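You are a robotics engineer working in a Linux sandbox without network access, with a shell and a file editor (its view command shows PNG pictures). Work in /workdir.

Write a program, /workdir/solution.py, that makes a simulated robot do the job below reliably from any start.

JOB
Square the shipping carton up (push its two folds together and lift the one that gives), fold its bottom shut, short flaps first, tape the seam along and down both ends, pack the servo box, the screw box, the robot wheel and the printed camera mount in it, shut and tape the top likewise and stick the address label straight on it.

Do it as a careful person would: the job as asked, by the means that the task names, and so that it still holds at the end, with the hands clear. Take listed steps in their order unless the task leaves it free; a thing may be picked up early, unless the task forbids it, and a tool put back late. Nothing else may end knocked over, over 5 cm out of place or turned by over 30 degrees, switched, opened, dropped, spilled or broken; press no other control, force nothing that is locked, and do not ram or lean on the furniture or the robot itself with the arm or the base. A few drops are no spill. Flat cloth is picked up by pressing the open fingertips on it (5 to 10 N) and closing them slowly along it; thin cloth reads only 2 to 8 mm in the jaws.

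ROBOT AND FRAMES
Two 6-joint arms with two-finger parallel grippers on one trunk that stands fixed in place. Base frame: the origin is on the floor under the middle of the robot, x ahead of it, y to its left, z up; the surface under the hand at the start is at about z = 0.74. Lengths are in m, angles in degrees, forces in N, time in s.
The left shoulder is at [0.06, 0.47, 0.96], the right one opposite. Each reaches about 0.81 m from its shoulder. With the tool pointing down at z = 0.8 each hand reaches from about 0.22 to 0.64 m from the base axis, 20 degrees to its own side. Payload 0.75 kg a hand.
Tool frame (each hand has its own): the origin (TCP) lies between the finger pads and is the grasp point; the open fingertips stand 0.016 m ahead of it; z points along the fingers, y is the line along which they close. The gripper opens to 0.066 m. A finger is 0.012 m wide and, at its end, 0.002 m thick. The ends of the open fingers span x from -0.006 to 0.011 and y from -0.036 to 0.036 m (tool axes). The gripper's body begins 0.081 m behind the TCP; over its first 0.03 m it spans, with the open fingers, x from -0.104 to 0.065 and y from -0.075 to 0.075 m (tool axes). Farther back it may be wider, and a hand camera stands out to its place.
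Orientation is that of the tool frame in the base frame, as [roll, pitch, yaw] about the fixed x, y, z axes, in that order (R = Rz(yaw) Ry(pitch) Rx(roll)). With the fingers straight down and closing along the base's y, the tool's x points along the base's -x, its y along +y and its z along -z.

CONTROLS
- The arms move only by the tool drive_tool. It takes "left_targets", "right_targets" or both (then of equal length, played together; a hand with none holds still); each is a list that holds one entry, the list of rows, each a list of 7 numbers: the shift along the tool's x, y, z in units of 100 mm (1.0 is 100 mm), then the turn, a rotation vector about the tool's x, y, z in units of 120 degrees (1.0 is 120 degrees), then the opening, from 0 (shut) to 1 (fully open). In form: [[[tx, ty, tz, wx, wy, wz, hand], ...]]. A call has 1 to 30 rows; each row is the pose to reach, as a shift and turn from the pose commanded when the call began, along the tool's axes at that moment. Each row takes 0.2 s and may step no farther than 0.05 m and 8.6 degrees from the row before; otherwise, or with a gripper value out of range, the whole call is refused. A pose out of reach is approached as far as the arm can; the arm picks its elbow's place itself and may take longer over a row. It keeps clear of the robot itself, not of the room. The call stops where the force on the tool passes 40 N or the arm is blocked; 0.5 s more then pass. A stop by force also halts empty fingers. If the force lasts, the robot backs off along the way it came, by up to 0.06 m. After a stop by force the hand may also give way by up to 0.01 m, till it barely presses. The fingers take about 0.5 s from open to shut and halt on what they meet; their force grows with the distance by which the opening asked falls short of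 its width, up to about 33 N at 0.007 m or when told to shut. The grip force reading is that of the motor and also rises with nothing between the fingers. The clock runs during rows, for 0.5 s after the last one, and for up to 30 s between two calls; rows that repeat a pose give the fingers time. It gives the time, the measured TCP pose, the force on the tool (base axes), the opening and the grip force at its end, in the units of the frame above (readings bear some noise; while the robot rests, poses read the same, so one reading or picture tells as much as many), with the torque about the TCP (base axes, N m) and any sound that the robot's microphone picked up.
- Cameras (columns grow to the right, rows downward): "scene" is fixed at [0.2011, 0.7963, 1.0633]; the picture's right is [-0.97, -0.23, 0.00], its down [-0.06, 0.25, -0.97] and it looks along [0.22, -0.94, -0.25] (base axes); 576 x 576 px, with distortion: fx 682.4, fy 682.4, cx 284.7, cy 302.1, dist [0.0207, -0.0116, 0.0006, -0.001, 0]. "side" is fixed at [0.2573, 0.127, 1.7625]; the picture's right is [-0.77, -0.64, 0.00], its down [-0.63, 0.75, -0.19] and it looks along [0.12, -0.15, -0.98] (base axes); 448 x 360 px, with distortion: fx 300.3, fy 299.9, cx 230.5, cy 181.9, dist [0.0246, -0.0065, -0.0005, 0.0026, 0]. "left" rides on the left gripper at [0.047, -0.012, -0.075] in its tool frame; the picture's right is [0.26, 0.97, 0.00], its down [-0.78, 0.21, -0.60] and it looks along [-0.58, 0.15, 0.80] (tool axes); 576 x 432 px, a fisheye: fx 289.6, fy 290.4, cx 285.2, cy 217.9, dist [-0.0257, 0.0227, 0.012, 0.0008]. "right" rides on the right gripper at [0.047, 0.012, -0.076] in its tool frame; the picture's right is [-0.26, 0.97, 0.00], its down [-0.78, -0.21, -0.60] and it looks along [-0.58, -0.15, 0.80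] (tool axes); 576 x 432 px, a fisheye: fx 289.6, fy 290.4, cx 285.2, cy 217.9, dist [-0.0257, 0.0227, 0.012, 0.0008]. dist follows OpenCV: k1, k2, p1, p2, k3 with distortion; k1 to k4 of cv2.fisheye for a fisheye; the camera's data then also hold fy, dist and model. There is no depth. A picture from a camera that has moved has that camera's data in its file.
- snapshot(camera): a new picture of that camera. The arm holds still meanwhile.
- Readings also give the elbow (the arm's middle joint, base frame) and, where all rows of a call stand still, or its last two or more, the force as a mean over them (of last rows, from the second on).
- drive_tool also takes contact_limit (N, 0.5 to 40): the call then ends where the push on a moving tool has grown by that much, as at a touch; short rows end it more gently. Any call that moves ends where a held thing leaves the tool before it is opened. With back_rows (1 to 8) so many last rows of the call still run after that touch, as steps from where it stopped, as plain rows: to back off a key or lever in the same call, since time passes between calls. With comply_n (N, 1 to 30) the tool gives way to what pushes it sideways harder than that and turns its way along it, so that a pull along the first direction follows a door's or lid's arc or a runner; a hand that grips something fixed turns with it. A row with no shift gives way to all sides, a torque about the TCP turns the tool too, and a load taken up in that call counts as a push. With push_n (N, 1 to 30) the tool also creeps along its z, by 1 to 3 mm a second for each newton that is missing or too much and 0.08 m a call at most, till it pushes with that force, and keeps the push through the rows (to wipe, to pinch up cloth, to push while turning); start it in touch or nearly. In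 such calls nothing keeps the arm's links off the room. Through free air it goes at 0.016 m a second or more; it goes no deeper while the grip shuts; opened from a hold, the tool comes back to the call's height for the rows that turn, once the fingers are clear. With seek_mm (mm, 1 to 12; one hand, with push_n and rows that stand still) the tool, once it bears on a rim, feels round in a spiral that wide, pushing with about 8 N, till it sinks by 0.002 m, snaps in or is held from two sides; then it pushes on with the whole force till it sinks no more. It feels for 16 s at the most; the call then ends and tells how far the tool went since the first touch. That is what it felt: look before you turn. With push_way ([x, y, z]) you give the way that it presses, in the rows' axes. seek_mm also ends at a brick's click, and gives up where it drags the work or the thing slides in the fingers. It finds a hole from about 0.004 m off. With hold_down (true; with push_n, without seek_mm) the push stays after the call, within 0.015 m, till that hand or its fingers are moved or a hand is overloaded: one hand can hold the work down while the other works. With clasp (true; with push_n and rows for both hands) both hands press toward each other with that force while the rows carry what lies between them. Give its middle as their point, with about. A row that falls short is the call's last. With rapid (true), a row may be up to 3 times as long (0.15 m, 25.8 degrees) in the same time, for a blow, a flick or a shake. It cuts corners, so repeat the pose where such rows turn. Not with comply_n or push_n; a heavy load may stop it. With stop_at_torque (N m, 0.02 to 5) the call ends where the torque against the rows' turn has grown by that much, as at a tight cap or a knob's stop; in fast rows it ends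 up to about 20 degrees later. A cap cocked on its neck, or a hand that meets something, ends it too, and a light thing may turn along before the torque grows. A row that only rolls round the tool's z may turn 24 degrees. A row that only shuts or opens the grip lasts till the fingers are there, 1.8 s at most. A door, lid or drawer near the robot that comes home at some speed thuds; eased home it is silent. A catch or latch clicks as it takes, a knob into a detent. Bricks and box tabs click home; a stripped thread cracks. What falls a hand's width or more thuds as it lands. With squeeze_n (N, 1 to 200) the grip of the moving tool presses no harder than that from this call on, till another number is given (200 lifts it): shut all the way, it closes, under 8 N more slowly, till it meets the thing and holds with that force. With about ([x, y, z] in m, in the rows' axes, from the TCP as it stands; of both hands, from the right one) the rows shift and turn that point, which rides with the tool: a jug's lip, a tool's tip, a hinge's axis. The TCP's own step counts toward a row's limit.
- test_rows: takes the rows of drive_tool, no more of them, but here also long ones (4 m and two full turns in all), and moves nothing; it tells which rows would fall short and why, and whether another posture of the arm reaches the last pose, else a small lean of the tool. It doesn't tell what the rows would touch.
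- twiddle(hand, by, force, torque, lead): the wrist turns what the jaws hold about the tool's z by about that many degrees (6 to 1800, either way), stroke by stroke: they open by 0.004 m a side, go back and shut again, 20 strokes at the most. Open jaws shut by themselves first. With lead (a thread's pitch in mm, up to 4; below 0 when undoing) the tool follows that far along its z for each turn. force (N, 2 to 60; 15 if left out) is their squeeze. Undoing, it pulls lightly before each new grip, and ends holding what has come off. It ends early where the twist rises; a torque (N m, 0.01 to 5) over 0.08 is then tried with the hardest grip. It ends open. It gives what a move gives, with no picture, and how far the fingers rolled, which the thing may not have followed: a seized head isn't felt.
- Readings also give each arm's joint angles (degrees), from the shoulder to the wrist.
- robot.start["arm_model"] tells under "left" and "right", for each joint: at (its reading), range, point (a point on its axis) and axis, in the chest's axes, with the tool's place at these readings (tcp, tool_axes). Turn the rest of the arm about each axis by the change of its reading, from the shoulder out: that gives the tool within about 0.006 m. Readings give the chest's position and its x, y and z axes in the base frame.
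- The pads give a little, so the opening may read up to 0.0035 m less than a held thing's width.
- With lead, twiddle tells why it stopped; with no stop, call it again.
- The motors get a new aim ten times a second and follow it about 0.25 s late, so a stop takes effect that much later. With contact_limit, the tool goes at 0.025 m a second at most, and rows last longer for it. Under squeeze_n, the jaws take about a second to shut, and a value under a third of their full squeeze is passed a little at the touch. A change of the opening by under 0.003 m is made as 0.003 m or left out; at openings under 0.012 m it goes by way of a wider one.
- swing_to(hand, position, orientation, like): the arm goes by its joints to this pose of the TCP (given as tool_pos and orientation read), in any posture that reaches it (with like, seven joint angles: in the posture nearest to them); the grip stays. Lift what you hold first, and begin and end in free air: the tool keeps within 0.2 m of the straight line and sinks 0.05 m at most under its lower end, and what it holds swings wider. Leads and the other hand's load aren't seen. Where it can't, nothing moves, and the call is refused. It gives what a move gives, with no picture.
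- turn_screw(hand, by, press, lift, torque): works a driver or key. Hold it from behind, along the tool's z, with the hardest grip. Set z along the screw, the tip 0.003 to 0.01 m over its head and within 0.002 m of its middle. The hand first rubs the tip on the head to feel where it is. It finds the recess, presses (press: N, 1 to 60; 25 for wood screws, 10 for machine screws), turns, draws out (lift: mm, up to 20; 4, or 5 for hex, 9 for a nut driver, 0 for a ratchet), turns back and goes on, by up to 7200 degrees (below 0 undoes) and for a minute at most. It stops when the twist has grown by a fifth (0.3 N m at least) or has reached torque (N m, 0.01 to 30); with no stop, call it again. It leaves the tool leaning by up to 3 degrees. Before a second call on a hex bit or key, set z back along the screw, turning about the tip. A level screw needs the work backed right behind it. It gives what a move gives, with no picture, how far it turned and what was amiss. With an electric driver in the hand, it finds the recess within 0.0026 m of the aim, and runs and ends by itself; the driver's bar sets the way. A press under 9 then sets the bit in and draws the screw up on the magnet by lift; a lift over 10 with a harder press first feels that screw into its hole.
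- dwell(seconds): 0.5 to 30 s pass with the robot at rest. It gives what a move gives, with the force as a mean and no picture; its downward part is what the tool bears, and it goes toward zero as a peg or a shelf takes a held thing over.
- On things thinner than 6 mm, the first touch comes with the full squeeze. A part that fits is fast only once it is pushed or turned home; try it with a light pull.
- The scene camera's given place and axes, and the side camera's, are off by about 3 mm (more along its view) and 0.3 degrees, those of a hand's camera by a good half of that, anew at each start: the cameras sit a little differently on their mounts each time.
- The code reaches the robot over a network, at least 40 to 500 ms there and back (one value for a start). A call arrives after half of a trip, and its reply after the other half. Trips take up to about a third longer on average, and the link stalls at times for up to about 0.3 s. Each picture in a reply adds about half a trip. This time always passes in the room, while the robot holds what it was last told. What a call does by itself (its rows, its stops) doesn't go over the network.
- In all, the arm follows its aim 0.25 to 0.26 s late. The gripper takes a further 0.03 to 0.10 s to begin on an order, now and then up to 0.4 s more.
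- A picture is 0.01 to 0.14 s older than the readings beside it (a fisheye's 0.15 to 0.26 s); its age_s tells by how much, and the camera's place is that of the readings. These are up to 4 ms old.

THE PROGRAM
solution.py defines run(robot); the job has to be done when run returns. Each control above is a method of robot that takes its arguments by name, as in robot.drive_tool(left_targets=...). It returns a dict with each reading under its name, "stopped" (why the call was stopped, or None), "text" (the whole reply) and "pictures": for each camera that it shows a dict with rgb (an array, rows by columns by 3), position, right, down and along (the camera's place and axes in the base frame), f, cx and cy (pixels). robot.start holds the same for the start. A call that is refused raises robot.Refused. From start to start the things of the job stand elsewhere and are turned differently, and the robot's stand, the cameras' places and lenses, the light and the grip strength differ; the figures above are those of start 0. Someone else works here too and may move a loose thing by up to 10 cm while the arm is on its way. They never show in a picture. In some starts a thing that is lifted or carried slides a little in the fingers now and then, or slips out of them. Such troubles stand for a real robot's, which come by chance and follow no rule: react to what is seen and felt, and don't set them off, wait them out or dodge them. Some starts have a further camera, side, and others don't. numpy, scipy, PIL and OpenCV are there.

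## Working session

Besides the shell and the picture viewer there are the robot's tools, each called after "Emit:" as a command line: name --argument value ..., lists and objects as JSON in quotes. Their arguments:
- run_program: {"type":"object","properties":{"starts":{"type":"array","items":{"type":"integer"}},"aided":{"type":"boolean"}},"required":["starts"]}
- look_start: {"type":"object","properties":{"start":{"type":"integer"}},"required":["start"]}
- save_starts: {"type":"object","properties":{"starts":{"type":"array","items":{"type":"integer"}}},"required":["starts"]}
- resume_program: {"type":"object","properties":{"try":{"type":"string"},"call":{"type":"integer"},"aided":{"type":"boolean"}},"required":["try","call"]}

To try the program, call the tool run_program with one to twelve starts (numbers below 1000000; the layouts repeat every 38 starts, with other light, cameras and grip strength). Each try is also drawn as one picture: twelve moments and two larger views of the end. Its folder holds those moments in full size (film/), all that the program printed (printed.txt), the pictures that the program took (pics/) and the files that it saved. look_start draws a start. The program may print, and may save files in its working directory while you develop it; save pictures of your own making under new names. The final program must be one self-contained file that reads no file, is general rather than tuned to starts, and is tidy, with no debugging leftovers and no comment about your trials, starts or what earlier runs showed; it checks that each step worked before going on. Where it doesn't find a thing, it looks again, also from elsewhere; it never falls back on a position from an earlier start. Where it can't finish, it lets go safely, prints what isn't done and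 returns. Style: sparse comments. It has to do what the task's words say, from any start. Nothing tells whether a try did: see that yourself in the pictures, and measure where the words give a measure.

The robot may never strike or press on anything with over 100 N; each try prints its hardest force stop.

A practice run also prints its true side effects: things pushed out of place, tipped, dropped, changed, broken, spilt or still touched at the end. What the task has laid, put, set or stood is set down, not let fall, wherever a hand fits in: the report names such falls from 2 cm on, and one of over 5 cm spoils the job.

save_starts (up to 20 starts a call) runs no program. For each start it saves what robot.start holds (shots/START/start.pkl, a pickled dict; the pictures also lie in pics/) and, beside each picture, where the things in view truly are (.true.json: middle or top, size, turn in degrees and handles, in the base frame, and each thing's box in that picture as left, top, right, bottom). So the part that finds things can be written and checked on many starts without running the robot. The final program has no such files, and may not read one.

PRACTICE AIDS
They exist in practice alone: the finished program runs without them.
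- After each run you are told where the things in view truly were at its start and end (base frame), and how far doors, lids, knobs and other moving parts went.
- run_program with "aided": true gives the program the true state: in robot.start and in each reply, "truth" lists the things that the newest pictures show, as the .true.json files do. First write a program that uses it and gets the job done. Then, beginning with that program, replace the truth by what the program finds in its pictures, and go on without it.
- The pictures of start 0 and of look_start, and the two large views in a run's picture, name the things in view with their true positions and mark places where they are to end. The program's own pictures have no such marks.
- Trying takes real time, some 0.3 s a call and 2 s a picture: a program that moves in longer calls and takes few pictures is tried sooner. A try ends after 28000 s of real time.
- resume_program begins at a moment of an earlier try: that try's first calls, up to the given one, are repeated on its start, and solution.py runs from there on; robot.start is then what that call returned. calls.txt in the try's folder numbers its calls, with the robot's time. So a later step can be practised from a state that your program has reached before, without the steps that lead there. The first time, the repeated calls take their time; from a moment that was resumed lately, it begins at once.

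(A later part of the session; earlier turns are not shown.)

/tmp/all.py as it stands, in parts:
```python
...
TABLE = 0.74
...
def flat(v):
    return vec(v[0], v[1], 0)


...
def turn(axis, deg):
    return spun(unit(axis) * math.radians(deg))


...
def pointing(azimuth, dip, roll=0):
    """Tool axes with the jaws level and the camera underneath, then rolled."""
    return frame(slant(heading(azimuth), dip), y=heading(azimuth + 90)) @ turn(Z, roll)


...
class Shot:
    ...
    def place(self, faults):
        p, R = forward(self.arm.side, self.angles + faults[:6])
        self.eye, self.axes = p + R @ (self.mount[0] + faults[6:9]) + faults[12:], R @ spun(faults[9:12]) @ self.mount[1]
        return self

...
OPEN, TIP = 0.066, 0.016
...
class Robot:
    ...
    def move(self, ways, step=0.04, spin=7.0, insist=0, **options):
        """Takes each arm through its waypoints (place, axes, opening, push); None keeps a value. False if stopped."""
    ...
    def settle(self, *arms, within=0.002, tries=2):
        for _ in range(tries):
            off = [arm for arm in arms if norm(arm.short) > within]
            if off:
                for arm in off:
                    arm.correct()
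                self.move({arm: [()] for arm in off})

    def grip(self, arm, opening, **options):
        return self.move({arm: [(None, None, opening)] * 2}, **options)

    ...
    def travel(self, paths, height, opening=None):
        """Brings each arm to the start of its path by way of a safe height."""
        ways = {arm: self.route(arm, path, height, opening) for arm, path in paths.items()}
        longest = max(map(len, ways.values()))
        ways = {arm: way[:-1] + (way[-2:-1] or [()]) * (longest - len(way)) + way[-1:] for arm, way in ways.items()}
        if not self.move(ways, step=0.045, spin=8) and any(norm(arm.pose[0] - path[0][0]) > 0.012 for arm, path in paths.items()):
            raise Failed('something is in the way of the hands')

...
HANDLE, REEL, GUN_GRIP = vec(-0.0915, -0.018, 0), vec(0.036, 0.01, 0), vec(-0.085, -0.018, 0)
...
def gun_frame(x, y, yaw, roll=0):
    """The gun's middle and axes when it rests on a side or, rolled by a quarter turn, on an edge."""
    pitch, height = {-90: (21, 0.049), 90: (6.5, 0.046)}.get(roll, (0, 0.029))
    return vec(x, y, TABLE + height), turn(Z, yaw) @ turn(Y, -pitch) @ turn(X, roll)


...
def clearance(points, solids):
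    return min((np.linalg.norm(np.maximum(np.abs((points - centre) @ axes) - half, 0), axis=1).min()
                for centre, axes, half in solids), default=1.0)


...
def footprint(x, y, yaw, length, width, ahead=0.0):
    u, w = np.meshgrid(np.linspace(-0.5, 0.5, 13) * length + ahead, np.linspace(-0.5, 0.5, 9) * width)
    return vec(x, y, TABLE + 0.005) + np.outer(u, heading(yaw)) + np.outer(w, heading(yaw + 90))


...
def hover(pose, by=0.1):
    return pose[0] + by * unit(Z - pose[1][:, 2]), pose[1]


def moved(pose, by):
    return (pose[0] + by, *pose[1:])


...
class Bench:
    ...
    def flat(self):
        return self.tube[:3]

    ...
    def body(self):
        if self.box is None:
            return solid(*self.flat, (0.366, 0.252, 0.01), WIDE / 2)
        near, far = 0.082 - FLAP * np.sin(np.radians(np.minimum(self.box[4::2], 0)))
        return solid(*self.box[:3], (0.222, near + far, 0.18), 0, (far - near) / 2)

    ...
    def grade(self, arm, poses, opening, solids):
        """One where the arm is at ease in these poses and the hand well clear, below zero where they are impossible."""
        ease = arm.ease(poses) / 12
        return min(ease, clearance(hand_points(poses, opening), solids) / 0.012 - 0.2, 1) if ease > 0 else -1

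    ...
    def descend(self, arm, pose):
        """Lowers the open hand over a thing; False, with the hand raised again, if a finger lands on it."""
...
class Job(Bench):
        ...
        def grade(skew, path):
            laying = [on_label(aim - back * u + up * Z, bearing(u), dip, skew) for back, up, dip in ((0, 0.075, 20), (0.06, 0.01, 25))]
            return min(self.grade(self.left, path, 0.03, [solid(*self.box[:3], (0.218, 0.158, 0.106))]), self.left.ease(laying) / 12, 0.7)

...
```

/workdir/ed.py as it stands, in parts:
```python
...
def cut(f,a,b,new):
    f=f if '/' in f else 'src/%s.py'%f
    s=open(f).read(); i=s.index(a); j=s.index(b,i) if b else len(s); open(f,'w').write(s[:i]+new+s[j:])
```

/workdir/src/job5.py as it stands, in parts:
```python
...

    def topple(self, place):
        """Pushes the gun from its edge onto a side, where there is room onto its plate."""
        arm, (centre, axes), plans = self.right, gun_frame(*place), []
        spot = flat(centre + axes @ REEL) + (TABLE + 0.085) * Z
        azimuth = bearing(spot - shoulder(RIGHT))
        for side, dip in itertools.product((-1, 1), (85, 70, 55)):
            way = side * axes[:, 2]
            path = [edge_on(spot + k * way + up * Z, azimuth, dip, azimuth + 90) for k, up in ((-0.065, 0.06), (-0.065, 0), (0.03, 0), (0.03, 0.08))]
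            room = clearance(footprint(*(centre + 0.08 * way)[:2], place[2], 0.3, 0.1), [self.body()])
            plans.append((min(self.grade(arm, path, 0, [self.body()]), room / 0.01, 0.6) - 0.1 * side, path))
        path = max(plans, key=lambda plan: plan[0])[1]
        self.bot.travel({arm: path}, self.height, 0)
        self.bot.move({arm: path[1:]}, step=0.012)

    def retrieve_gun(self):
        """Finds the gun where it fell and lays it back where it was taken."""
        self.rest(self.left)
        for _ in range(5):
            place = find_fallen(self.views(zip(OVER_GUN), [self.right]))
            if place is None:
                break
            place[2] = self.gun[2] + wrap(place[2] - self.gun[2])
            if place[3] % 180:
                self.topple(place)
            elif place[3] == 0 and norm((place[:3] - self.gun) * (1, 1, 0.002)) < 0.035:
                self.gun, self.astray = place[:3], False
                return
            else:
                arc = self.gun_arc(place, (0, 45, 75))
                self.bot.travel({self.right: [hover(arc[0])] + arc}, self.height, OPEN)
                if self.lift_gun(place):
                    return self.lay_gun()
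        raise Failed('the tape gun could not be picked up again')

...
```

```bash
cd /workdir && cat src/job7.py src/main.py src/room.py src/scene.py; cat exp/r1.py exp/r3.py; cat b.sh
```

```text
    def plan_label(self):
        """The left hand's skew against the label, and its way onto the loose end and off the feeder."""
        def grade(skew, path):
            laying = [on_label(aim - back * u + up * Z, bearing(u), dip, skew) for back, up, dip in ((0, 0.075, 20), (0.06, 0.01, 25))]
            return min(self.grade(self.left, path, 0.03, [solid(*self.box[:3], (0.218, 0.158, 0.106))]), self.left.ease(laying) / 12, 0.7)

        (x, y, yaw), (top, u, w) = self.label, self.rim()
        way, aim = heading(yaw), top - 0.045 * u - LABEL_ASIDE * w
        end = vec(x, y, LABEL_Z + 0.002) - LABEL[0] / 2 * way
        steps = (0.032, 0.03), (0.03, 0.005), (0, 0), (0.01, 0.03), (0.035, 0.09)
        return max(((skew, [on_label(end - back * way + up * Z, yaw, dip, skew) for back, up in steps])
                    for skew in (0, -15, 15, -30, 30, -45) for dip in (20, 27, 34)), key=lambda plan: grade(*plan))

    def take_label(self):
        """Pinches the label's loose end and peels it off the feeder; gives the hand's skew against it."""
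        arm = self.left
        self.rest(self.right)
        for wide in (1.0, 1.3, 1.0):
            found = find_label(self.watch(vec(*self.label[:2], LABEL_Z), [arm], wide), around(self.label, 0.16))
            if found is not None and norm((found - self.label) * (1, 1, 0.002)) < 0.012:
                break
            self.label = self.label if found is None else found
        else:
            raise Failed('the label is not on its feeder')
        skew, path = self.plan_label()
        self.bot.travel({arm: path}, self.height, 0.024)
        self.bot.move({arm: path[1:2]})
        self.bot.settle(arm)
        self.bot.move({arm: path[2:3]}, step=0.015)
        self.bot.settle(arm, within=0.003, tries=1)
        self.bot.grip(arm, 0, squeeze_n=15)
        self.bot.wait(0.5)
        self.bot.move({arm: path[3:]}, step=0.012, insist=2)
        return skew

    def smoothing(self, along, gap, height=0.0, push=FREE):
        top, u, w = self.rim()
        return (*by_tip(top + along * u - LABEL_ASIDE * w + (height + 0.002) * Z, pointing(bearing(-u), 65)), gap, push)

    def lay_label(self, skew):
        """Lines the held label up over the near flap, lays it down and presses its far end on; False if the hand is empty."""
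        def at(back, up, dip=20, gap=0.0):
            return (*on_label(end - back * u + up * Z, yaw, dip, skew), gap)

        left, right, (top, u, w) = self.left, self.right, self.rim()
        end = aim = top - 0.045 * u - 0.008 * w + 0.002 * Z
        yaw, guess = bearing(u), np.r_[aim[:2], bearing(u), aim[2] + 0.075]
        self.bot.travel({right: [(aim + 0.18 * u + 0.17 * Z, pointing(bearing(-u), 55))]}, HIGH, OPEN)
        self.bot.travel({left: [at(0, 0.075), at(0.014, 0.006, 25), at(0.07, 0.012, 25)]}, 0.97)
        for _ in range(4):
            self.bot.settle(left)
            shots = [self.bot.look(right)]
            fit = max((Fit(shots, lambda x: [held_label(*x)], guess + (0, 0, k, 0), (0.012, 0.012, 10, 0.005), (24, 16, 10, 6, 4, 3)[skip:])
                       for k in (0, -12, 12) for skip in (0, 2)), key=lambda fit: fit.share)
            if fit.share < 0.3:
                return False
            off = (guess - fit.x) * (1 if fit.share > 0.65 else 0.5)
            end, yaw = end + flat(off), yaw + off[2]
            if norm(off[:3] * (1, 1, 0.002)) < 0.005:
                break
            self.bot.move({left: [at(0, 0.075)]})
        end = end + (0.008 - LABEL_ASIDE) * w
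        self.bot.move({left: [at(0, 0.075)]})
        self.bot.settle(left)
        for pose in (at(0, 0.052), at(0.003, 0.035), at(0.007, 0.02, 22), at(0.01, 0.007, 25)):
            self.bot.move({left: [pose]}, step=0.01)
            left.correct(0.5)
        self.bot.travel({right: [self.smoothing(0.045, 0.04, 0.03), self.smoothing(0, 0.04)]}, 0.9, 0.04)
        self.bot.settle(right)
        for along in (0.045, 0.015):
            self.bot.move({right: [self.smoothing(along, 0.04, 0.008), self.smoothing(along, 0.04, 0, -6 * Z), ()]}, step=0.012)
            if along > 0.02:
                self.bot.move({right: [self.smoothing(along, 0.04, 0.008)]})
        self.bot.move({left: [at(0.01, 0.011, 25, 0.014)] * 3 + [at(0.06, 0.011, 25, 0.014), at(0.09, 0.08, 35, OPEN)]}, step=0.01, insist=2, squeeze_n=200)
        return True

    def smooth_label(self):
        """The left hand steadies the carton while the right hand strokes the label from end to end."""
        top, u, w = self.rim()
        steady = [(*by_tip(top - 0.088 * u + 0.04 * w + up * Z, pointing(bearing(u), 50)), 0.03, -force * Z) for up, force in ((0.04, 0), (0.002, 0), (0.002, 12))]
        self.bot.travel({self.left: steady}, 0.9, 0.03)
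        self.bot.move({self.left: steady}, step=0.015)
        for gap in (0.052, 0.018):
            for end in (-0.052, 0.052):
                self.bot.move({self.right: [self.smoothing(self.right.goal[0] @ u - top @ u - 0.007, None, 0.012), self.smoothing(0, gap, 0.012), (),
                                            self.smoothing(0, gap, 0, -5 * Z), self.smoothing(end, gap, 0, 2 * np.sign(end) * u - 5 * Z)]}, step=0.012)
        self.bot.move({self.left: steady[::-1], self.right: [self.smoothing(0.052, 0.018), self.smoothing(0.052, 0.018, 0.05)]}, step=0.02)

    def stick_label(self):
        for _ in range(3):
            skew = self.take_label()
            if self.lay_label(skew):
                self.smooth_label()
                shots, (top, u, w) = self.see_box(self.box), self.rim()
                fit = Fit(shots, lambda x: [label(*x, top[2] + 0.002)], np.r_[(top - LABEL_ASIDE * w)[:2], bearing(u)], PLACE, (20, 12, 6, 4, 3))
                if fit.share < 0.5 or abs(fit.x[2] - bearing(u)) > 6:
                    raise Failed('the label does not lie straight')
                return
            self.bot.grip(self.left, OPEN, squeeze_n=200)
        raise Failed('the label could not be taken')

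    def let_go(self):
        """Lays down what the hands hold and takes them clear."""
        for arm in self.arms:
            if arm.origin is None:
                arm.carry()
                self.bot.move({arm: [(*arm.pose, None, FREE)]}, step=0.02, insist=1)
                self.open(arm)
            self.bot.move({arm: [(None, None, None, FREE), highest(arm, *arm.goal, arm.goal[0][2] + 0.06)]}, step=0.02, insist=1)
        if self.right.weight:
            self.lay_gun()
        for arm in sorted(self.arms, key=lambda arm: -arm.side * arm.goal[0][1]):
            if arm.width:
                self.put_down(arm, arm.origin, self.height)
            self.rest(arm)

    def review(self):
        """Looks where the things are after a mishap."""
        if self.gun is None:
            return
        if self.items:
            shots = self.views(SURVEY + FARTHER)
            found = {name: find_item(shots, name, WHOLE_TOP) for name in self.items}
            self.items.update({name: place for name, place in found.items() if place is not None})
        self.see_carton()
        if self.astray:
            self.retrieve_gun()


def run(robot):
    job = Job(robot)
    steps = [('finding the things', job.survey), ('squaring the carton up', job.square_up),
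             ('standing it bottom up', lambda: job.stand(ON_FLAPS)), ('folding the bottom', job.fold), ('taping the bottom', job.seal),
             ('laying it over', job.tip_over), ('standing it upright', lambda: job.stand(ON_BOTTOM)), ('packing', job.pack),
             ('folding the top', job.fold), ('taping the top', job.seal), ('sticking the label on', job.stick_label)]
    troubles = []
    while steps and len(troubles) < 4:
        try:
            if troubles:
                job.let_go()
                job.review()
            steps[0][1]()
            steps, troubles = steps[1:], []
        except (Failed, robot.Refused) as trouble:
            troubles.append(trouble)
    try:
        job.let_go()
    except (Failed, robot.Refused) as trouble:
        print('The hands may not be clear:', trouble)
    if steps:
        print('Not done: %s (%s)' % (', '.join(name for name, _ in steps), troubles[0]))


# ---------------------------------------------------------------- clearance

def solid(x, y, yaw, size, ahead=0.0, aside=0.0, above=0.0):
    """An upright cuboid on or over the table: its centre, axes and half size."""
    axes = turn(Z, yaw)
    return vec(x, y, TABLE) + axes @ vec(ahead, aside, above + size[2] / 2), axes, vec(*size) / 2


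def clearance(points, solids):
    return min((np.linalg.norm(np.maximum(np.abs((points - centre) @ axes) - half, 0), axis=1).min()
                for centre, axes, half in solids), default=1.0)


def hand_points(poses, opening):
    fingers = [(x, s * (opening / 2 + out), z) for s in (1, -1) for x in (-0.006, 0.008)
               for out, z in ((0.002, TIP), (0.008, -0.01), (0.016, -0.035), (0.026, -0.06))]
    rail = [(x, y, z) for x in (-0.03, 0.022) for y in (-0.075, -0.04, 0, 0.04, 0.075) for z in (-0.081, -0.105)]
    bracket = [(x, y, z) for y in (-0.021, 0.021) for x, z in ((-0.065, -0.085), (-0.104, -0.098), (-0.104, -0.135))]
    camera = [(0.065, y, z) for y in (-0.025, 0.025) for z in (-0.078, -0.11)]
    own = np.array(fingers + rail + bracket + camera)
    return np.concatenate([pose[0] + own @ pose[1].T for pose in poses])


def footprint(x, y, yaw, length, width, ahead=0.0):
    u, w = np.meshgrid(np.linspace(-0.5, 0.5, 13) * length + ahead, np.linspace(-0.5, 0.5, 9) * width)
    return vec(x, y, TABLE + 0.005) + np.outer(u, heading(yaw)) + np.outer(w, heading(yaw + 90))


def flat_print(place):
    return footprint(*place, 0.366, 0.252, WIDE / 2)


def by_tip(tip, R):
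    return tip - TIP * R[:, 2], R


# ------------------------------------------------------------------ finding

PLACE = vec(0.02, 0.02, 15)
BENCH, WHOLE_TOP = ((0.2, 0.7), (-0.35, 0.42)), ((0.2, 0.7), (-0.6, 0.45))


def around(place, reach=0.13):
    return tuple((v - reach, v + reach) for v in place[:2])


def spot_flat(shots):
    (x, y, yaw), score = spot(shots, 'card', TABLE, ringed(0.36, 0.25, 0.04), ((0.25, 0.65), (-0.55, 0.2)), range(-175, 5, 5), 0.006)
    return np.r_[(x, y) - WIDE / 2 * heading(yaw)[:2], yaw]


def spot_item(shots, name, area=BENCH):
    colour, size = ITEMS[name]
    if colour == 'orange':
        return spot(shots, colour, TABLE + size[2], ringed(0.034, 0.034, 0.014), area, (0, 45), 0.002)
    return spot(shots, colour, TABLE + 0.6 * size[2], ringed(*size[:2], 0.018), area, range(0, 180, 15))


def calibrate(arms, shots):
    """Finds each arm's joint and camera offsets as those with which all its pictures agree about the flat carton and two boxes."""
    def things(x, which, count):
        for arm, faults in zip(which, x[3 * count:].reshape(len(which), -1)):
            for shot in shots[arm]:
                shot.place(faults)
        return [lying(*x[:3])] + [item(name, *x[3 + 3 * i:6 + 3 * i]) for i, name in enumerate(boxes[:count - 1])]

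    left, right = arms
    boxes, rough = list(ITEMS)[:2], (36, 28, 22, 16, 12, 8, 5)
    first = Fit(shots[right], lambda x: things(x, [right], 1), np.r_[spot_flat(shots[right]), 0 * FAULTS], np.r_[PLACE * 2, FAULTS], rough)
    places = np.concatenate([first.x[:3]] + [spot_item(shots[left], name)[0] for name in boxes])
    second = Fit(shots[left], lambda x: things(x, [left], 3), np.r_[places, 0 * FAULTS], np.r_[PLACE / 2, PLACE * 2, PLACE * 2, FAULTS], rough)
    both = Fit(shots[left] + shots[right], lambda x: things(x, arms, 3), np.r_[second.x, first.x[3:]],
               np.r_[np.tile(PLACE * 2, 3), FAULTS, FAULTS], (16, 10, 6, 4, 3), np.r_[second.x[:9], 0 * FAULTS, 0 * FAULTS])
    things(both.x, arms, 3)
    return both.x[9:].reshape(2, -1) if both.share > 0.65 else None


def find_flat(shots):
    fit = Fit(shots, lambda x: [lying(*x)], spot_flat(shots), PLACE)
    return fit.x if fit.share > 0.6 else None


def best_fit(shots, model, guesses, sigma, good=0.8):
    """The best of the fits from some first guesses, then from where these lead by colour; ends early at a good one."""
    best = None
    for k, guess in enumerate(list(guesses) * 2):
        if k >= len(guesses):
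            guess = overlay(shots, lambda x: model(*x), guess, 1.5 * sigma[:4])
        fit = Fit(shots, lambda x: [model(*x)], guess, sigma, (30, 20, 14, 9, 6, 4, 3)[2 * (k >= len(guesses)):])
        best = fit if best is None or fit.share > best.share else best
        if best.share > good:
            break
    return best


def fit_box(shots, depth, guesses):
    model, sigma = functools.partial(standing, depth), np.r_[PLACE, 5, [20] * 4]
    fit = best_fit(shots, model, guesses, sigma)
    other = swung(shots, model, fit.x)
    wrong = np.abs(other - fit.x) > 25
    if wrong[4::2].any() or wrong.any() and max(fit.x[4::2]) < 30:
        return Fit(shots, lambda x: [model(*x)], np.where(wrong, other, fit.x), sigma, (9, 6, 4, 3))
    return fit


def find_item(shots, name, area=BENCH):
    place, score = spot_item(shots, name, area)
    if name == 'robot wheel' or score < 0.25:
        return place if score >= 0.25 else None
    fits = [Fit(shots, lambda x: [item(name, *x)], place + (0, 0, k), PLACE, (10, 6, 4, 3)) for k in (0, 45, 90, 135)]
    best = max(fits, key=lambda fit: fit.share)
    return best.x if best.share > 0.3 else None


def find_label(shots, area=((0.35, 0.75), (-0.3, 0.4))):
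    """The label's middle and the way from its loose end to the feeder."""
    patches = (-1, 0, 0, 0.17, 0.17), (1, 0, 0, 0.115, 0.115), (-1, -0.026, 0, *LABEL), (0, -0.08, 0, 0.04, 0.2)
    (x, y, yaw), score = spot(shots, 'slate', LABEL_Z, patches, area, range(-70, 71, 7), 0.004)
    fit = Fit(shots, lambda x: [label(*x)], (x - 0.026 * cos(yaw), y - 0.026 * sin(yaw), yaw), PLACE, (10, 6, 4, 3))
    return fit.x if score > 0.25 and fit.share > 0.25 else None


def find_gun(shots, area=((0.3, 0.68), (-0.78, -0.2))):
    patches = (-1, -0.035, 0, 0.28, 0.11), (1, -0.09, -0.018, 0.12, 0.022), (1, 0.036, 0.01, 0.05, 0.05)
    place, score = spot(shots, 'red', GUN_Z + 0.02, patches, area, range(-60, 61, 5), 0.004)
    fit = Fit(shots, lambda x: [handle(*x)], place, PLACE, (10, 6, 4, 3))
    return fit.x if score > 0.35 and fit.share > 0.3 else None


def find_fallen(shots):
    """The gun's place and roll, however it has come to rest."""
    (x, y, way), _ = spot(shots, 'red', GUN_Z + 0.01, ringed(0.11, 0.024, 0.02), ((0.15, 0.72), (-0.85, 0.2)), range(0, 180, 6), 0.004)
    found = []
    for yaw, roll in itertools.product((way, way - 180), (0, 180, -90, 90)):
        guess = np.r_[(x, y) - (gun_frame(0, 0, yaw, roll)[1] @ HANDLE)[:2], yaw]
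        fit = Fit(shots, lambda x: [handle(*x, roll), reel(*x, roll)], guess, PLACE, (14, 9, 6, 4, 3))
        found.append((fit.share, np.r_[fit.x, roll]))
    share, place = max(found, key=lambda k: k[0])
    return place if share > 0.4 else None


def find_rims(shots):
    """Where the table's usable part ends towards the robot and on the left."""
    def rim(points, axis):
        top = np.mean([np.where(s.inside(px := s.project(points)), 2 * s.at(s.colour('pale'), px) - 1, 0) for s in shots], 0)
        run = np.cumsum(np.percentile(top, 70, axis=1 - axis))
        return run.argmin() if axis == 0 else run.argmax()
    front = max(0.15 + 0.005 * rim(grid((0.15, 0.4), (-0.55, 0.2), 0.005), 0), 0.225)
    return front, 0.1 + 0.005 * rim(grid((front + 0.02, 0.55), (0.1, 0.6), 0.005), 1)


def least_tape(shots, top, way, across):
    """By how much the worst stretch of half a seam and its tail is more orange than the card beside it, in its best view."""
    stretches = [(top + k * way, way, Z) for k in (0.01, 0.03, 0.05, 0.07, 0.09)] + [(top + 0.1085 * way - k * Z, Z, way) for k in (0.02, 0.04)]
    contrasts = []
    for middle, along, normal in stretches:
        points = middle + vec(-0.046, -0.038, -0.014, -0.008, 0.008, 0.014, 0.038, 0.046)[:, None, None] * across + np.linspace(-0.006, 0.006, 5)[:, None] * along
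        views = [shot.at(shot.a - shot.b, px).mean(1) for shot in shots
                 if shot.inside(px := shot.project(points)).all() and unit(shot.eye - middle) @ normal > 0.2]
        contrasts.append(max((np.median(view[2:6]) - np.median(view[[0, 1, 6, 7]]) for view in views), default=0))
    return min(contrasts)


def run(robot):
    job = Job(robot)
    stages(job, todo(job, 'survey', 'label'))


def run(robot):
    job = Job(robot)
    resync(job, robot, '071_start41', 'folded')
    job.right.carry(); job.astray = True
    job.let_go()
    job.retrieve_gun()
    arm = job.right
    for x, y, yaw, tilt in ((0.46, -0.5, 0, turn(X, 18)), (0.46, -0.5, 0, turn(X, -18)), (0.42, -0.52, 0, turn(Y, -25)), (0.45, -0.5, 70, turn(Y, 12))):
        try:
            job.take_gun()
            R = tilt @ pointing(yaw, 90)
            job.bot.travel({arm: [(vec(x, y, TABLE + 0.05) - R @ ROLLER, R)]}, 1.06)
            arm.carry(); job.bot.grip(arm, OPEN); job.bot.wait(1)
            job.let_go()
            job.retrieve_gun()
        except Failed as e:
            say('FAILED', e); job.let_go()
    job.let_go()
#!/bin/bash
# b.sh exp/x.py : dev build
cd /workdir; ./mk.sh kin cam bot see shapes scene room plan $(ls src/job*.py) dbg main_dev "$@"
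```

```bash
cd /workdir && cat ed.py && python3 - <<'EOF'
from ed import *
cut('src/job5.py', "    def topple(self, place):", "    def retrieve_gun(self):", '''    def topple(self, place):
        """Rolls the gun by its handle from its edge onto a side, where there is room onto its plate."""
        arm, (centre, axes), plans = self.right, gun_frame(*place), []
        spot = centre + axes @ GUN_GRIP
        spot[2] = max(spot[2], TABLE + 0.023)
        for side, about, dip in itertools.product((-1, 1), (0, 180), (75, 88)):
            way = side * axes[:, 2]
            edge, rolls = flat(spot) + 0.027 * way + TABLE * Z, [turn(np.cross(Z, way), k) for k in (0, 12, 24, 36, 48)]
            path = [(edge + R @ (spot - edge), R @ pointing(place[2], dip) @ turn(Z, about)) for R in rolls]
            room = clearance(footprint(*(centre + 0.08 * way)[:2], place[2], 0.3, 0.1), [self.body()])
            plans.append((min(self.grade(arm, [hover(path[0])] + path, OPEN, [self.body()]), room / 0.01, 0.6) - 0.1 * side, path))
        path = max(plans, key=lambda plan: plan[0])[1]
        self.bot.travel({arm: [hover(path[0])] + path}, self.height, OPEN)
        self.bot.move({arm: [hover(path[0], 0.04)]})
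        self.bot.settle(arm)
        if self.descend(arm, path[0]):
            self.bot.grip(arm, 0, squeeze_n=200)
            self.bot.move({arm: path[1:] + [(None, None, OPEN)] * 3}, step=0.01, insist=2)
            away = moved(path[-1], -0.05 * path[-1][1][:, 2])
            self.bot.move({arm: [away, moved(away, 0.06 * Z)]}, step=0.015, insist=1)

''')
EOF
sed -n '/def topple/,/def retrieve_gun/p' src/job5.py | tail -5; cat exp/stand_in.py | head -70; ./b.sh exp/stand_in.py exp/r3.py
```

```text
def sub(f,a,b):
    f=f if '/' in f else 'src/%s.py'%f
    s=open(f).read(); assert s.count(a)==1,(f,a,s.count(a)); open(f,'w').write(s.replace(a,b))
def cut(f,a,b,new):
    f=f if '/' in f else 'src/%s.py'%f
    s=open(f).read(); i=s.index(a); j=s.index(b,i) if b else len(s); open(f,'w').write(s[:i]+new+s[j:])
            self.bot.move({arm: path[1:] + [(None, None, OPEN)] * 3}, step=0.01, insist=2)
            away = moved(path[-1], -0.05 * path[-1][1][:, 2])
            self.bot.move({arm: [away, moved(away, 0.06 * Z)]}, step=0.015, insist=1)

    def retrieve_gun(self):


def loud(on):
    BOT.loud = on


def todo(job, first, last):
    steps = [('survey', job.survey), ('square', job.square_up), ('stood', lambda: job.stand(ON_FLAPS)), ('folded', job.fold), ('sealed', job.seal),
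             ('tipped', job.tip_over), ('upright', lambda: job.stand(ON_BOTTOM)), ('packed', job.pack), ('folded2', job.fold), ('sealed2', job.seal), ('label', job.stick_label)]
    names = [n for n, _ in steps]
    return steps[names.index(first):names.index(last) + 1]


def resync(job, robot, run, name):
    restore(job, '/workdir/runs/%s/ck_%s.pkl' % (run, name))
    BOT.last.update({k: v for k, v in robot.start.items() if k != 'pictures'})
    for a in job.arms:
        a.read(robot.start); a.opening = a.gap; a.rest()
    for a in job.arms:
        job.bot.swing(a, a.q)
```

Emit:
resume_program --try "071_start41" --call 336 --aided true

```text
start 41: the program ran to its end; ended at 1032 s after 321 calls; force stops 0; side effects: none; picture: runs/076_start41/film.png
truly, at the start (base frame, m): shipping carton middle [0.457, -0.099, 0.742], turned -109.0 degrees; servo box middle [0.302, 0.055, 0.754], turned -160.0 degrees; shipping carton inside top [0.415, -0.084, 0.818], turned -109.0 degrees; screw box middle [0.322, 0.291, 0.756], turned -98.0 degrees; robot wheel middle [0.372, 0.178, 0.751], turned -68.0 degrees; printed camera mount middle [0.438, 0.083, 0.757], turned 93.0 degrees; address label middle [0.497, 0.291, 0.815], turned -86.0 degrees; label feeder middle [0.522, 0.292, 0.777], turned -86.0 degrees; shipping carton front bottom flap middle [0.373, -0.069, 0.742], turned to 0.0 degrees (shut 90.0, open 0.0); shipping carton left bottom flap middle [0.387, -0.042, 0.748], turned to 0.0 degrees (shut 90.0, open 0.0); shipping carton back bottom flap middle [0.324, -0.211, 0.751], turned to 0.0 degrees (shut 90.0, open 0.0); shipping carton right bottom flap middle [0.318, -0.24, 0.744], turned to -0.0 degrees (shut 90.0,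 open 0.0); shipping carton left wall middle [0.467, -0.07, 0.748], turned to 2.0 degrees (shut 90.0, open 0.0); shipping carton back wall middle [0.408, -0.24, 0.751], turned to 178.0 degrees (shut 90.0, open 0.0); shipping carton right wall middle [0.398, -0.269, 0.744], turned to 2.0 degrees (shut 90.0, open 0.0); shipping carton left top flap middle [0.547, -0.098, 0.748], turned to 0.0 degrees (shut 90.0, open 0.0)
truly, at the end (base frame, m): shipping carton middle [0.437, -0.015, 0.866], turned 100.0 degrees; servo box middle [0.278, 0.163, 0.754], turned -180.0 degrees; shipping carton inside top [0.362, -0.028, 0.911], turned 100.0 degrees; screw box middle [0.322, 0.291, 0.756], turned -98.0 degrees; robot wheel middle [0.372, 0.178, 0.751], turned -68.0 degrees; printed camera mount middle [0.399, 0.278, 0.757], turned 90.0 degrees; address label middle [0.497, 0.291, 0.815], turned -86.0 degrees; shipping carton left wall middle [0.381, -0.137, 0.866], turned to 92.3 degrees (shut 90.0, open 0.0); shipping carton left bottom flap middle [0.373, -0.099, 0.912], turned to 91.3 degrees (shut 90.0, open 0.0); shipping carton right wall middle [0.343, 0.074, 0.866], turned to 92.3 degrees (shut 90.0, open 0.0); shipping carton back bottom flap middle [0.325, -0.041, 0.917], turned to 90.3 degrees (shut 90.0, open 0.0); shipping carton right bottom flap middle [0.351, 0.036, 0.912], turned to 92.0 degrees (shut 90.0, open 0.0); label feeder middle [0.522, 0.292, 0.777], turned -86.0 degrees; shipping carton left top flap middle [0.381, -0.137, 0.782], turned to 0.0 degrees (shut 90.0, open 0.0); red tape gun middle [0.497, -0.431, 0.768], turned -10.0 degrees; shipping carton back wall middle [0.287, -0.048, 0.866], turned to 87.7 degrees (shut 90.0, open 0.0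)
truly, parts that move: shipping carton front bottom flap turns from 90 (shut) to 0 (open) degrees: 0 at the start, 0 to 90.4 on the way, 90.4 at the end; shipping carton left bottom flap turns from 90 (shut) to 0 (open) degrees: 0 at the start, 0 to 91.5 on the way, 91.3 at the end; shipping carton back bottom flap turns from 90 (shut) to 0 (open) degrees: 0 at the start, 0 to 90.3 on the way, 90.3 at the end; shipping carton right bottom flap turns from 90 (shut) to 0 (open) degrees: -0 at the start, -0 to 92 on the way, 92 at the end; shipping carton left wall turns from 90 (shut) to 0 (open) degrees: 2 at the start, 2 to 92.3 on the way, 92.3 at the end; shipping carton back wall turns from 90 (shut) to 0 (open) degrees: 178 at the start, 87.7 to 178 on the way, 87.7 at the end; shipping carton right wall turns from 90 (shut) to 0 (open) degrees: 2 at the start, 2 to 92.3 on the way, 92.3 at the end; shipping carton left top flap turns from 90 (shut) to 0 (open) degrees: 0 at the start, 0 to 0 on the way, 0 at the end
```

```bash
cd /workdir; cat runs/076_start41/say.txt | cut -c1-200 | tail -30; cat runs/076_start41/printed.txt | tail -5 | cut -c1-300; cat src/dbg.py | head -60; grep -n "^def " tools.py
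```

```text
513 #182 fallen 488,-508,-73,-90 true 492,-508,789 -74 tilt 90
531 #191 topple 431,-527,769 -101 tilt 0
550 #203 fallen 427,-526,-102,0 true 431,-527,769 -101 tilt 0
586 #221 lay_gun (435,-145,866 86) bbf=90 fbf=90 ftf=2 lbf=92 lw=92
586 #221 retrieve_gun 460,-438,769 -4 tilt 0
603 #233 take_gun (435,-145,866 86) bbf=90 fbf=90 ftf=2 lbf=92 lw=92
634 #254 fallen 467,-552,-80,-90 true 470,-553,789 -81 tilt 90
652 #263 topple 403,-565,769 -111 tilt 0
672 #275 fallen 398,-565,-113,0 true 403,-565,769 -111 tilt 0
711 #293 lay_gun (435,-145,866 86) bbf=90 fbf=90 ftf=2 lbf=92 lw=92
711 #293 retrieve_gun 464,-437,769 -4 tilt 0
728 #305 take_gun (435,-145,866 86) bbf=90 fbf=90 ftf=2 lbf=92 lw=92
760 #326 fallen 461,-439,-84,-90 true 465,-439,789 -85 tilt 90
780 #337 topple 402,-446,769 -116 tilt 0
800 #349 fallen 398,-446,-117,0 true 402,-446,769 -116 tilt 0
838 #368 lay_gun (437,-15,866 100) lbf=91 lw=92 rbf=92
838 #368 retrieve_gun 467,-436,769 -5 tilt 0
854 #380 take_gun (437,-15,866 100) fbf=90 lbf=91 lw=92 rbf=92
886 #401 fallen 141,-335,176,180 true 338,-390,767 -3 tilt 175
921 #419 lay_gun (437,-15,866 100) lbf=91 lw=92 rbf=92
921 #419 retrieve_gun 505,-471,768 -5 tilt 174
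1010 #467 FAILED the tape gun could not be taken


import json as _json, pickle as _pickle, os as _os, time as _time
np.set_printoptions(precision=4, suppress=True, linewidth=200)
_init, _take = Robot.__init__, Robot.take


class _Api:
    def __init__(self, robot, bot):
        self._r, self._bot = robot, bot

    def __getattr__(self, name):
        return getattr(self._r, name)

    def snapshot(self, camera):
        reply = self._r.snapshot(camera=camera)
        _note(self._bot, reply)
        return reply


def _note(self, reply):
    self.last.update({k: v for k, v in reply.items() if k != 'pictures'})
    self.calls += 1
    with open('log.jsonl', 'a') as f:
        f.write(_json.dumps({'n': self.calls, 't': self.last['time_s'], 'heard': self.heard.strip(), 'stopped': reply.get('stopped'), 'truth': reply.get('truth'), 'pic': list(reply.get('pictures') or ()),
                             'white': {a.name: list(map(float, a.white)) for a in self.arms if a.white is not None}, 'tag': getattr(self, 'tag', ''),
                             **{a.name: {'angles': a.angles.tolist(), 'faults': a.faults.tolist(), 'aim': a.aim.tolist(), 'short': a.short.tolist(), 'gap': a.gap, 'force': a.force.tolist(), 'grip': self.last[a.name + '_gripper_force']} for a in self.arms}}) + '\n')


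def _start(self, robot):
    self.last, self.calls = {k: v for k, v in robot.start.items() if k != 'pictures'}, 0
    _init(self, robot)
    self.api = _Api(robot, self)
    self.loud = 0
    global BOT
    BOT = self


def _keep(self, reply):
    r = _take(self, reply)
    _note(self, reply)
    if reply.get('stopped'): say('STOP', str(reply['stopped'])[:90])
    elif re.search('reach|short|clear', reply['text']): say('SHORT', *[l[:200] for l in reply['text'].split('\n') if re.search('reach|short|clear', l)])
    return r


Robot.__init__, Robot.take = _start, _keep


def truth(cams=()):
    for c in cams:
        BOT.api.snapshot(camera=c)
    return {t['name'].replace('shipping carton ', ''): t for t in BOT.last.get('truth') or []}


def say(*a):
    with open('say.txt', 'a') as f:
        print('%.0f #%d' % (BOT.last['time_s'], BOT.calls), *a, file=f)


5:def mm(v): return (np.asarray(v)*1000).round().astype(int)
6:def mont(files, out='v/a.png', cols=3, scale=1.0, labels=None):
16:def loadpic(f):
18:def runs(n):
20:def last(): return max(int(os.path.basename(d).split('_')[0]) for d in glob.glob('/workdir/runs/*'))
21:def log(d): return [json.loads(l) for l in open(d+'/log.jsonl')]
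22:def fakearm(side,angles=None,faults=None):
24:def picfiles(d): return [f for f in sorted(glob.glob(d+'/pics/*.png'),key=lambda f:int(os.path.basename(f).split('_')[0])) if not os.path.basename(f).startswith('000')]
25:def shots(d,arms=None,sel=None):
35:def things(js):
40:def pics(d,cams=('',),out='v/a.png',cols=4,scale=0.7,sel=None,crop=None):
46:def ik(side,p,R): return [(q.round(0),round(margin(q))) for q in inverse(side,p,R)]
47:def unroll(s,box,depth,pitch=0.001):
56:def job_from(run,name):
61:def iv(v): return ','.join('%d'%round(x) for x in v)
62:def trace(d,lo,hi,side='right'):
67:def guntrace(d,lo,hi):
82:def wire(s,faces,col=(0,255,0),im=None):
88:def timeline(d,lo,hi,names=('shipping carton',),side='right'):
94:def seen(d,lo,hi,ck='survey'):
```

```bash
cd /workdir && sed -n 16,40p tools.py; sed -n 82,110p tools.py; cat src/see.py
```

```text
def loadpic(f):
    j=json.load(open(f[:-4]+'.json')); j['rgb']=cv2.imread(f)[...,::-1].copy(); return j
def runs(n):
    return sorted(glob.glob('/workdir/runs/%03d_*'%n),key=lambda d:int(''.join(c for c in d.split('start')[-1] if c.isdigit())))
def last(): return max(int(os.path.basename(d).split('_')[0]) for d in glob.glob('/workdir/runs/*'))
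def log(d): return [json.loads(l) for l in open(d+'/log.jsonl')]
def fakearm(side,angles=None,faults=None):
    a=Arm.__new__(Arm); a.side=side; a.name='left' if side==LEFT else 'right'; a.faults=np.zeros(15) if faults is None else np.r_[faults,np.zeros(3)][:15]; a.angles=None if angles is None else np.array(angles); return a
def picfiles(d): return [f for f in sorted(glob.glob(d+'/pics/*.png'),key=lambda f:int(os.path.basename(f).split('_')[0])) if not os.path.basename(f).startswith('000')]
def shots(d,arms=None,sel=None):
    """(shot, log entry) of each picture of a run"""
    L=[j for j in log(d) if j['pic']]; F=picfiles(d); F=F[len(F)-len(L):]; out=[]; white={}
    for k,(f,j) in enumerate(zip(F,L)):
        if sel is not None and k not in sel and k-len(L) not in sel: continue
        n=j['pic'][0]; a=None
        if n in ('left','right'):
            a=arms[n] if arms else fakearm(LEFT if n=='left' else RIGHT,faults=j[n]['faults']); a.angles=np.array(j[n]['angles'])
        s=Shot(loadpic(f),j.get('white',{}).get(n) and np.array(j['white'][n]),a); s.file=f; out.append((s,j))
    return out
def things(js):
    T={}
    for j in js:
        for t in j['truth'] or []: T[t['name'].replace('shipping carton ','')]=t
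    return T
def pics(d,cams=('',),out='v/a.png',cols=4,scale=0.7,sel=None,crop=None):
def wire(s,faces,col=(0,255,0),im=None):
    im=s.rgb[...,::-1].copy() if im is None else im
    for c,a,b in faces:
        P=[c+a*t for t in np.linspace(0,1,6)]+[c+a+b*t for t in np.linspace(0,1,6)]+[c+b+a*t for t in np.linspace(1,0,6)]+[c+b*t for t in np.linspace(1,0,6)]
        cv2.polylines(im,[(s.project(np.array(P))*16).astype(np.int32)],True,col,1,cv2.LINE_AA,4)
    return im
def timeline(d,lo,hi,names=('shipping carton',),side='right'):
    for j in log(d):
        if lo<=j['n']<=hi:
            T={t['name']:t for t in j['truth'] or []}; a=fakearm(LEFT if side=='left' else RIGHT,j[side]['angles'],j[side]['faults'])
            print(j['n'],'pic' if j['pic'] else iv(a.pose[0]*1000)+' q '+iv(a.angles)+' sh '+iv(np.array(j[side]['short'])*1000)+' F '+iv(j[side]['force']),*[iv(np.r_[np.array(T[n]['centre'])*1000,T[n]['yaw']]) for n in names if n in T],
                  ' '.join('%s=%.0f'%(''.join(w[0] for w in n.split()[2:]),t['now']) for n,t in sorted(T.items()) if 'now' in t and 'flap' in n and 1.5<abs(t['now']) and abs(t['now']-90)>3),'STOP'*bool(j['stopped']))
def seen(d,lo,hi,ck='survey'):
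    """shots with calls lo..hi as the program had them, with final faults and finger masks"""
    b=job_from(d.split('/')[-1],ck); out=[]
    for s,j in shots(d,{a.name:a for a in b.arms},sel=[k for k,j in enumerate(x for x in log(d) if x['pic']) if lo<=j['n']<=hi]):
        if s.arm is not None:
            s.balance(s.arm.white); s.fingers=s.arm.fingers if j[s.arm.name]['gap']>0.06 else None; out.append((s,j))
    return out


# ----------------------------------------------------------- model fitting

def block(centre, axes, size):
    """The six faces of a cuboid, each as a corner and two sides."""
    e = (axes * np.asarray(size)).T
    low = centre - e.sum(0) / 2
    return np.array([[low + k * e[i], e[i - 1], e[i - 2]] for i in range(3) for k in (0, 1)])


def hits(eye, rays, faces):
    """Distance along each ray to each face, infinite where it misses."""
    n = np.cross(faces[:, 1], faces[:, 2])
    nn = (n * n).sum(1)[:, None]
    first, second = np.cross(faces[:, 2], n) / nn, np.cross(n, faces[:, 1]) / nn
    rel = eye - faces[:, 0]
    t = -(rel * n).sum(1) / (rays @ n.T + 1e-15)
    s, r = (rel * first).sum(1) + t * (rays @ first.T), (rel * second).sum(1) + t * (rays @ second.T)
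    return np.where((t > 0) & (s >= 0) & (s <= 1) & (r >= 0) & (r <= 1), t, np.inf)


class Edges:
    """Points on the visible edges of some faces, each matched to an edge in the picture."""

    def __init__(self, shot, colour, faces, reach):
        self.shot = shot
        spacing = 0.01 if colour == 'card' else 0.005
        index, place, way = [], [], []
        for i in range(len(faces)):
            for k in (0, 1):
                n = max(1, round(norm(faces[i, 1 + k]) / spacing))
                for side in (0, 1):
                    for t in (np.arange(n) + 0.5) / n:
                        index.append(i)
                        place.append((1, t, side) if k == 0 else (1, side, t))
                        way.append(1 + k)
        self.index, self.place = np.array(index), np.array(place)
        points = self.points(faces)
        px = shot.project(points)
        along = shot.project(points + faces[self.index, way] * 1e-3) - px
        normal = np.column_stack([along[:, 1], -along[:, 0]]) / (np.linalg.norm(along, axis=1)[:, None] + 1e-12)
        depth = np.linalg.norm(points - shot.eye, axis=1)
        seen = hits(shot.eye, (points - shot.eye) / depth[:, None], faces).min(1) > depth - 0.004
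        seen &= shot.inside(px) & ((points - shot.eye) @ shot.axes[:, 2] > 0.2 * depth)
        fore, aft, *close = (hits(shot.eye, shot.rays(px + k * normal), faces) for k in (3.5, -3.5, 0.7, -0.7))
        free = [np.isinf(t.min(1)) for t in (fore, aft, *close)]
        outline = (free[0] != free[1]) & np.where(free[0], free[2], free[3])
        n = np.cross(faces[:, 1], faces[:, 2])
        n /= np.linalg.norm(n, axis=1)[:, None]
        crease = ~free[0] & ~free[1] & (np.abs((n[fore.argmin(1)] * n[aft.argmin(1)]).sum(1)) < 0.85)
        keep = seen & (outline | crease)
        normal[free[1]] *= -1
        self.index, self.place, self.found, self.normal, self.outline = (
            v[keep] for v in (self.index, self.place, px, normal, outline))
        self.sure = self.shown = np.zeros(0)
        if keep.any():
            self.search(colour, reach)

    def points(self, faces):
        return np.einsum('ij,ijk->ik', self.place, faces[self.index])

    def search(self, colour, reach):
        shot, k = self.shot, np.arange(-reach - 4, reach + 4.1)
        line = self.found[:, None] + k[None, :, None] * self.normal[:, None]
        log, own = shot.at(shot.log, line), shot.at(shot.colour(colour), line)
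        blind = 1 - shot.inside(line) * (1 if colour in ('slate', 'pale') else 1 - shot.at(shot.colour('dark'), line))
        step = np.linalg.norm(log[:, 2:] - log[:, :-2], axis=2)
        before, step, after = step[:, 2:-4], step[:, 3:-3], step[:, 4:-2]
        inner, outer = np.maximum(own[:, :-8], own[:, 1:-7]), np.minimum(own[:, 8:], own[:, 7:-1])
        hidden = np.maximum(blind[:, 8:], blind[:, :-8])
        fits = np.where(self.outline[:, None], inner * (1 - 0.8 * outer), 0.5 * inner * outer) * (1 - hidden)
        score = fits * np.tanh(step / 0.25) * (step >= before) * (step > after)
        best = (score * np.exp(-0.7 * (k[4:-4] / reach) ** 2)).argmax(1)
        pick = (np.arange(len(best)), best)
        shift = k[4:-4][best] + 0.5 * (before[pick] - after[pick]) / np.minimum(before[pick] - 2 * step[pick] + after[pick], -1e-6)
        self.found = self.found + shift[:, None] * self.normal
        self.sure, self.shown = score[pick], self.outline & (hidden[:, reach] < 0.5)

    def misses(self, faces):
        return ((self.shot.project(self.points(faces)) - self.found) * self.normal).sum(1)


class Fit:
    """Moves the numbers x of a model, which gives (colour, faces) pairs, till its edges meet those in the pictures."""

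    def __init__(self, shots, model, x, sigma, reaches=(14, 9, 6, 4, 3), prior=None):
        x, sigma = np.array(x, float), np.array(sigma, float)
        prior = x if prior is None else prior
        for reach in reaches:
            edges = [(i, Edges(shot, *part, reach)) for i, part in enumerate(model(x)) for shot in shots]
            sure = np.concatenate([e.sure for _, e in edges])

            def misses(x):
                parts = model(x)
                return np.concatenate([e.misses(parts[i][1]) for i, e in edges])
            r = misses(x)
            J = np.column_stack([misses(x + d) - r for d in np.diag(sigma) * 1e-3]) * 1e3
            step = np.zeros(len(x))
            for scale in (1, 0.6, 0.4, 0.3):
                weight = sure / (1 + ((r + J @ step) / (scale * reach)) ** 2) ** 2 / (0.5 * reach) ** 2
                H = J.T @ (J * weight[:, None]) + np.eye(len(x))
                step = -np.linalg.solve(H, J.T @ (weight * r) + (x - prior) / sigma)
            x = x + sigma * step
        met = (np.abs(misses(x)) < 2) & (sure > 0.15)
        shown = np.concatenate([e.shown for _, e in edges]) > 0
        self.x, self.spread = x, sigma * np.sqrt(np.diag(np.linalg.inv(H)))
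        self.count, self.share = int(met.sum()), (met & shown).sum() / (shown.sum() + 5)


class Sketch:
    """A coarse copy of a picture that tells how well some card faces explain its colours and edges."""

    def __init__(self, shot, near):
        px = shot.project(near)
        low, high = np.clip([px.min(0), px.max(0)], 0, shot.rgb.shape[1::-1])
        px = np.stack(np.meshgrid(*(np.arange(a, b + 9, 3) for a, b in zip(low, high))), -1)
        self.eye, self.rays, seen = shot.eye, shot.rays(px).reshape(-1, 3), shot.inside(px)
        self.card, log = (2 * shot.at(shot.colour('card'), px) - 1) * seen, shot.at(shot.log, px)
        self.steps = []
        for axis, kernel in enumerate((np.ones((3, 1)), np.ones((1, 3)))):
            step = np.tanh(np.linalg.norm(np.diff(log, axis=axis), axis=2) / 0.2)
            self.steps.append(((step + cv2.dilate(step, kernel)) / 2 - 0.4) * np.delete(seen, 0, axis))

    def scores(self, faces, index, options):
        """One score for each option of the face at an index."""
        depths = hits(self.eye, self.rays, np.delete(faces, index, 0))
        depth = depths.min(1)
        rest = np.where(np.isinf(depth), -1, depths.argmin(1))
        scores = []
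        for face in options:
            ids = np.where(hits(self.eye, self.rays, face[None])[:, 0] < depth, len(faces), rest).reshape(self.card.shape)
            scores.append(0.3 * self.card[ids >= 0].sum() + sum(step[np.diff(ids, axis=axis) != 0].sum() for axis, step in enumerate(self.steps)))
        return np.array(scores)


def swung(shots, model, x):
    """The standing carton with each flap turned to where the pictures show it best."""
    faces = model(*x[:4], *[-45] * 4)[1]
    near = np.concatenate([faces[:, 0] + a * faces[:, 1] + b * faces[:, 2] for a in (0, 0.5, 1) for b in (0, 1.3)])
    x, sketches = np.array(x, float), [Sketch(shot, near) for shot in shots]
    for i in (4, 6, 5, 7) * 2:
        angles = np.arange(-60, 93, 3) if i % 2 == 0 else np.arange(-51, 103, 3)
        options = [model(*x[:i], angle, *x[i + 1:])[1][i] for angle in angles]
        x[i] = angles[(sum(sketch.scores(model(*x)[1], i, options) for sketch in sketches) - np.abs(angles - x[i]) / 20).argmax()]
    return x


def overlay(shots, model, x, steps):
    """Moves the first numbers of a model, in ever smaller steps, to where it covers most of its colour and least else."""
    def cover(x):
        corners = np.einsum('kj,ijl->ikl', rim, model(x)[1])
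        total = 0
        for shot, worth in zip(shots, worths):
            mask = np.zeros(worth.shape, np.uint8)
            for face in (4 * shot.project(corners)).astype(np.int32):
                cv2.fillPoly(mask, [face], 1, shift=4)
            total += worth[mask > 0].sum()
        return total

    rim = np.array([(1, *k) for k in ((0, 0), (0.5, 0), (1, 0), (1, 0.5), (1, 1), (0.5, 1), (0, 1), (0, 0.5))])
    worths = [((2 * shot.colour(model(x)[0]) - 1) * (1 - (0 if shot.fingers is None else shot.fingers)))[::4, ::4] for shot in shots]
    best, moves = (cover(x), np.array(x, float)), np.eye(len(x))[:len(steps)] * np.array(steps)[:, None]
    for scale in (1, 1, 1, 1, 0.5, 0.5, 0.5, 0.25, 0.25):
        for move in moves * scale:
            best = max([best] + [(cover(best[1] + k * move), best[1] + k * move) for k in (-1, 1)], key=lambda b: b[0])
    return best[1]


def spot(shots, colour, z, patches, area, yaws, pitch=0.003):
    """The best match, seen from above, of rectangles (weight, x, y, length, width): x, y, yaw and its score."""
    n = math.ceil(max(math.hypot(abs(x) + a / 2, abs(y) + b / 2) for _, x, y, a, b in patches) / pitch)
    points = grid(*((low - n * pitch, high + n * pitch) for low, high in area), pitch, z)
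    votes = count = 0
    for shot in shots:
        px = shot.project(points)
        seen = shot.inside(px) * ramp(np.linalg.norm(points - shot.eye, axis=-1), 0.8, 0.35)
        votes, count = votes + seen * (2 * shot.at(shot.colour(colour), px) - 1), count + seen
    plan = np.where(count > 0.02, votes / (count + 0.3), -0.7).astype(np.float32)
    cells, best = (np.indices((2 * n + 1,) * 2) - n) * pitch, (0, 0, 0, -1)
    for yaw in yaws:
        u, w = cells[0] * cos(yaw) + cells[1] * sin(yaw), cells[1] * cos(yaw) - cells[0] * sin(yaw)
        mask = np.zeros(u.shape, np.float32)
        for weight, x, y, a, b in patches:
            mask[(np.abs(u - x) < a / 2) & (np.abs(w - y) < b / 2)] = weight
        mask = np.where(mask > 0, mask / mask[mask > 0].sum(), -mask / mask[mask < 0].sum()) / 2
        _, score, _, (j, i) = cv2.minMaxLoc(cv2.matchTemplate(plan, mask, cv2.TM_CCORR))
        best = max(best, (*points[i + n, j + n, :2], yaw, score), key=lambda b: b[3])
    return vec(*best[:3]), best[3]


def ringed(length, width, ring):
    return (-1, 0, 0, length + 2 * ring, width + 2 * ring), (1, 0, 0, length, width)
```

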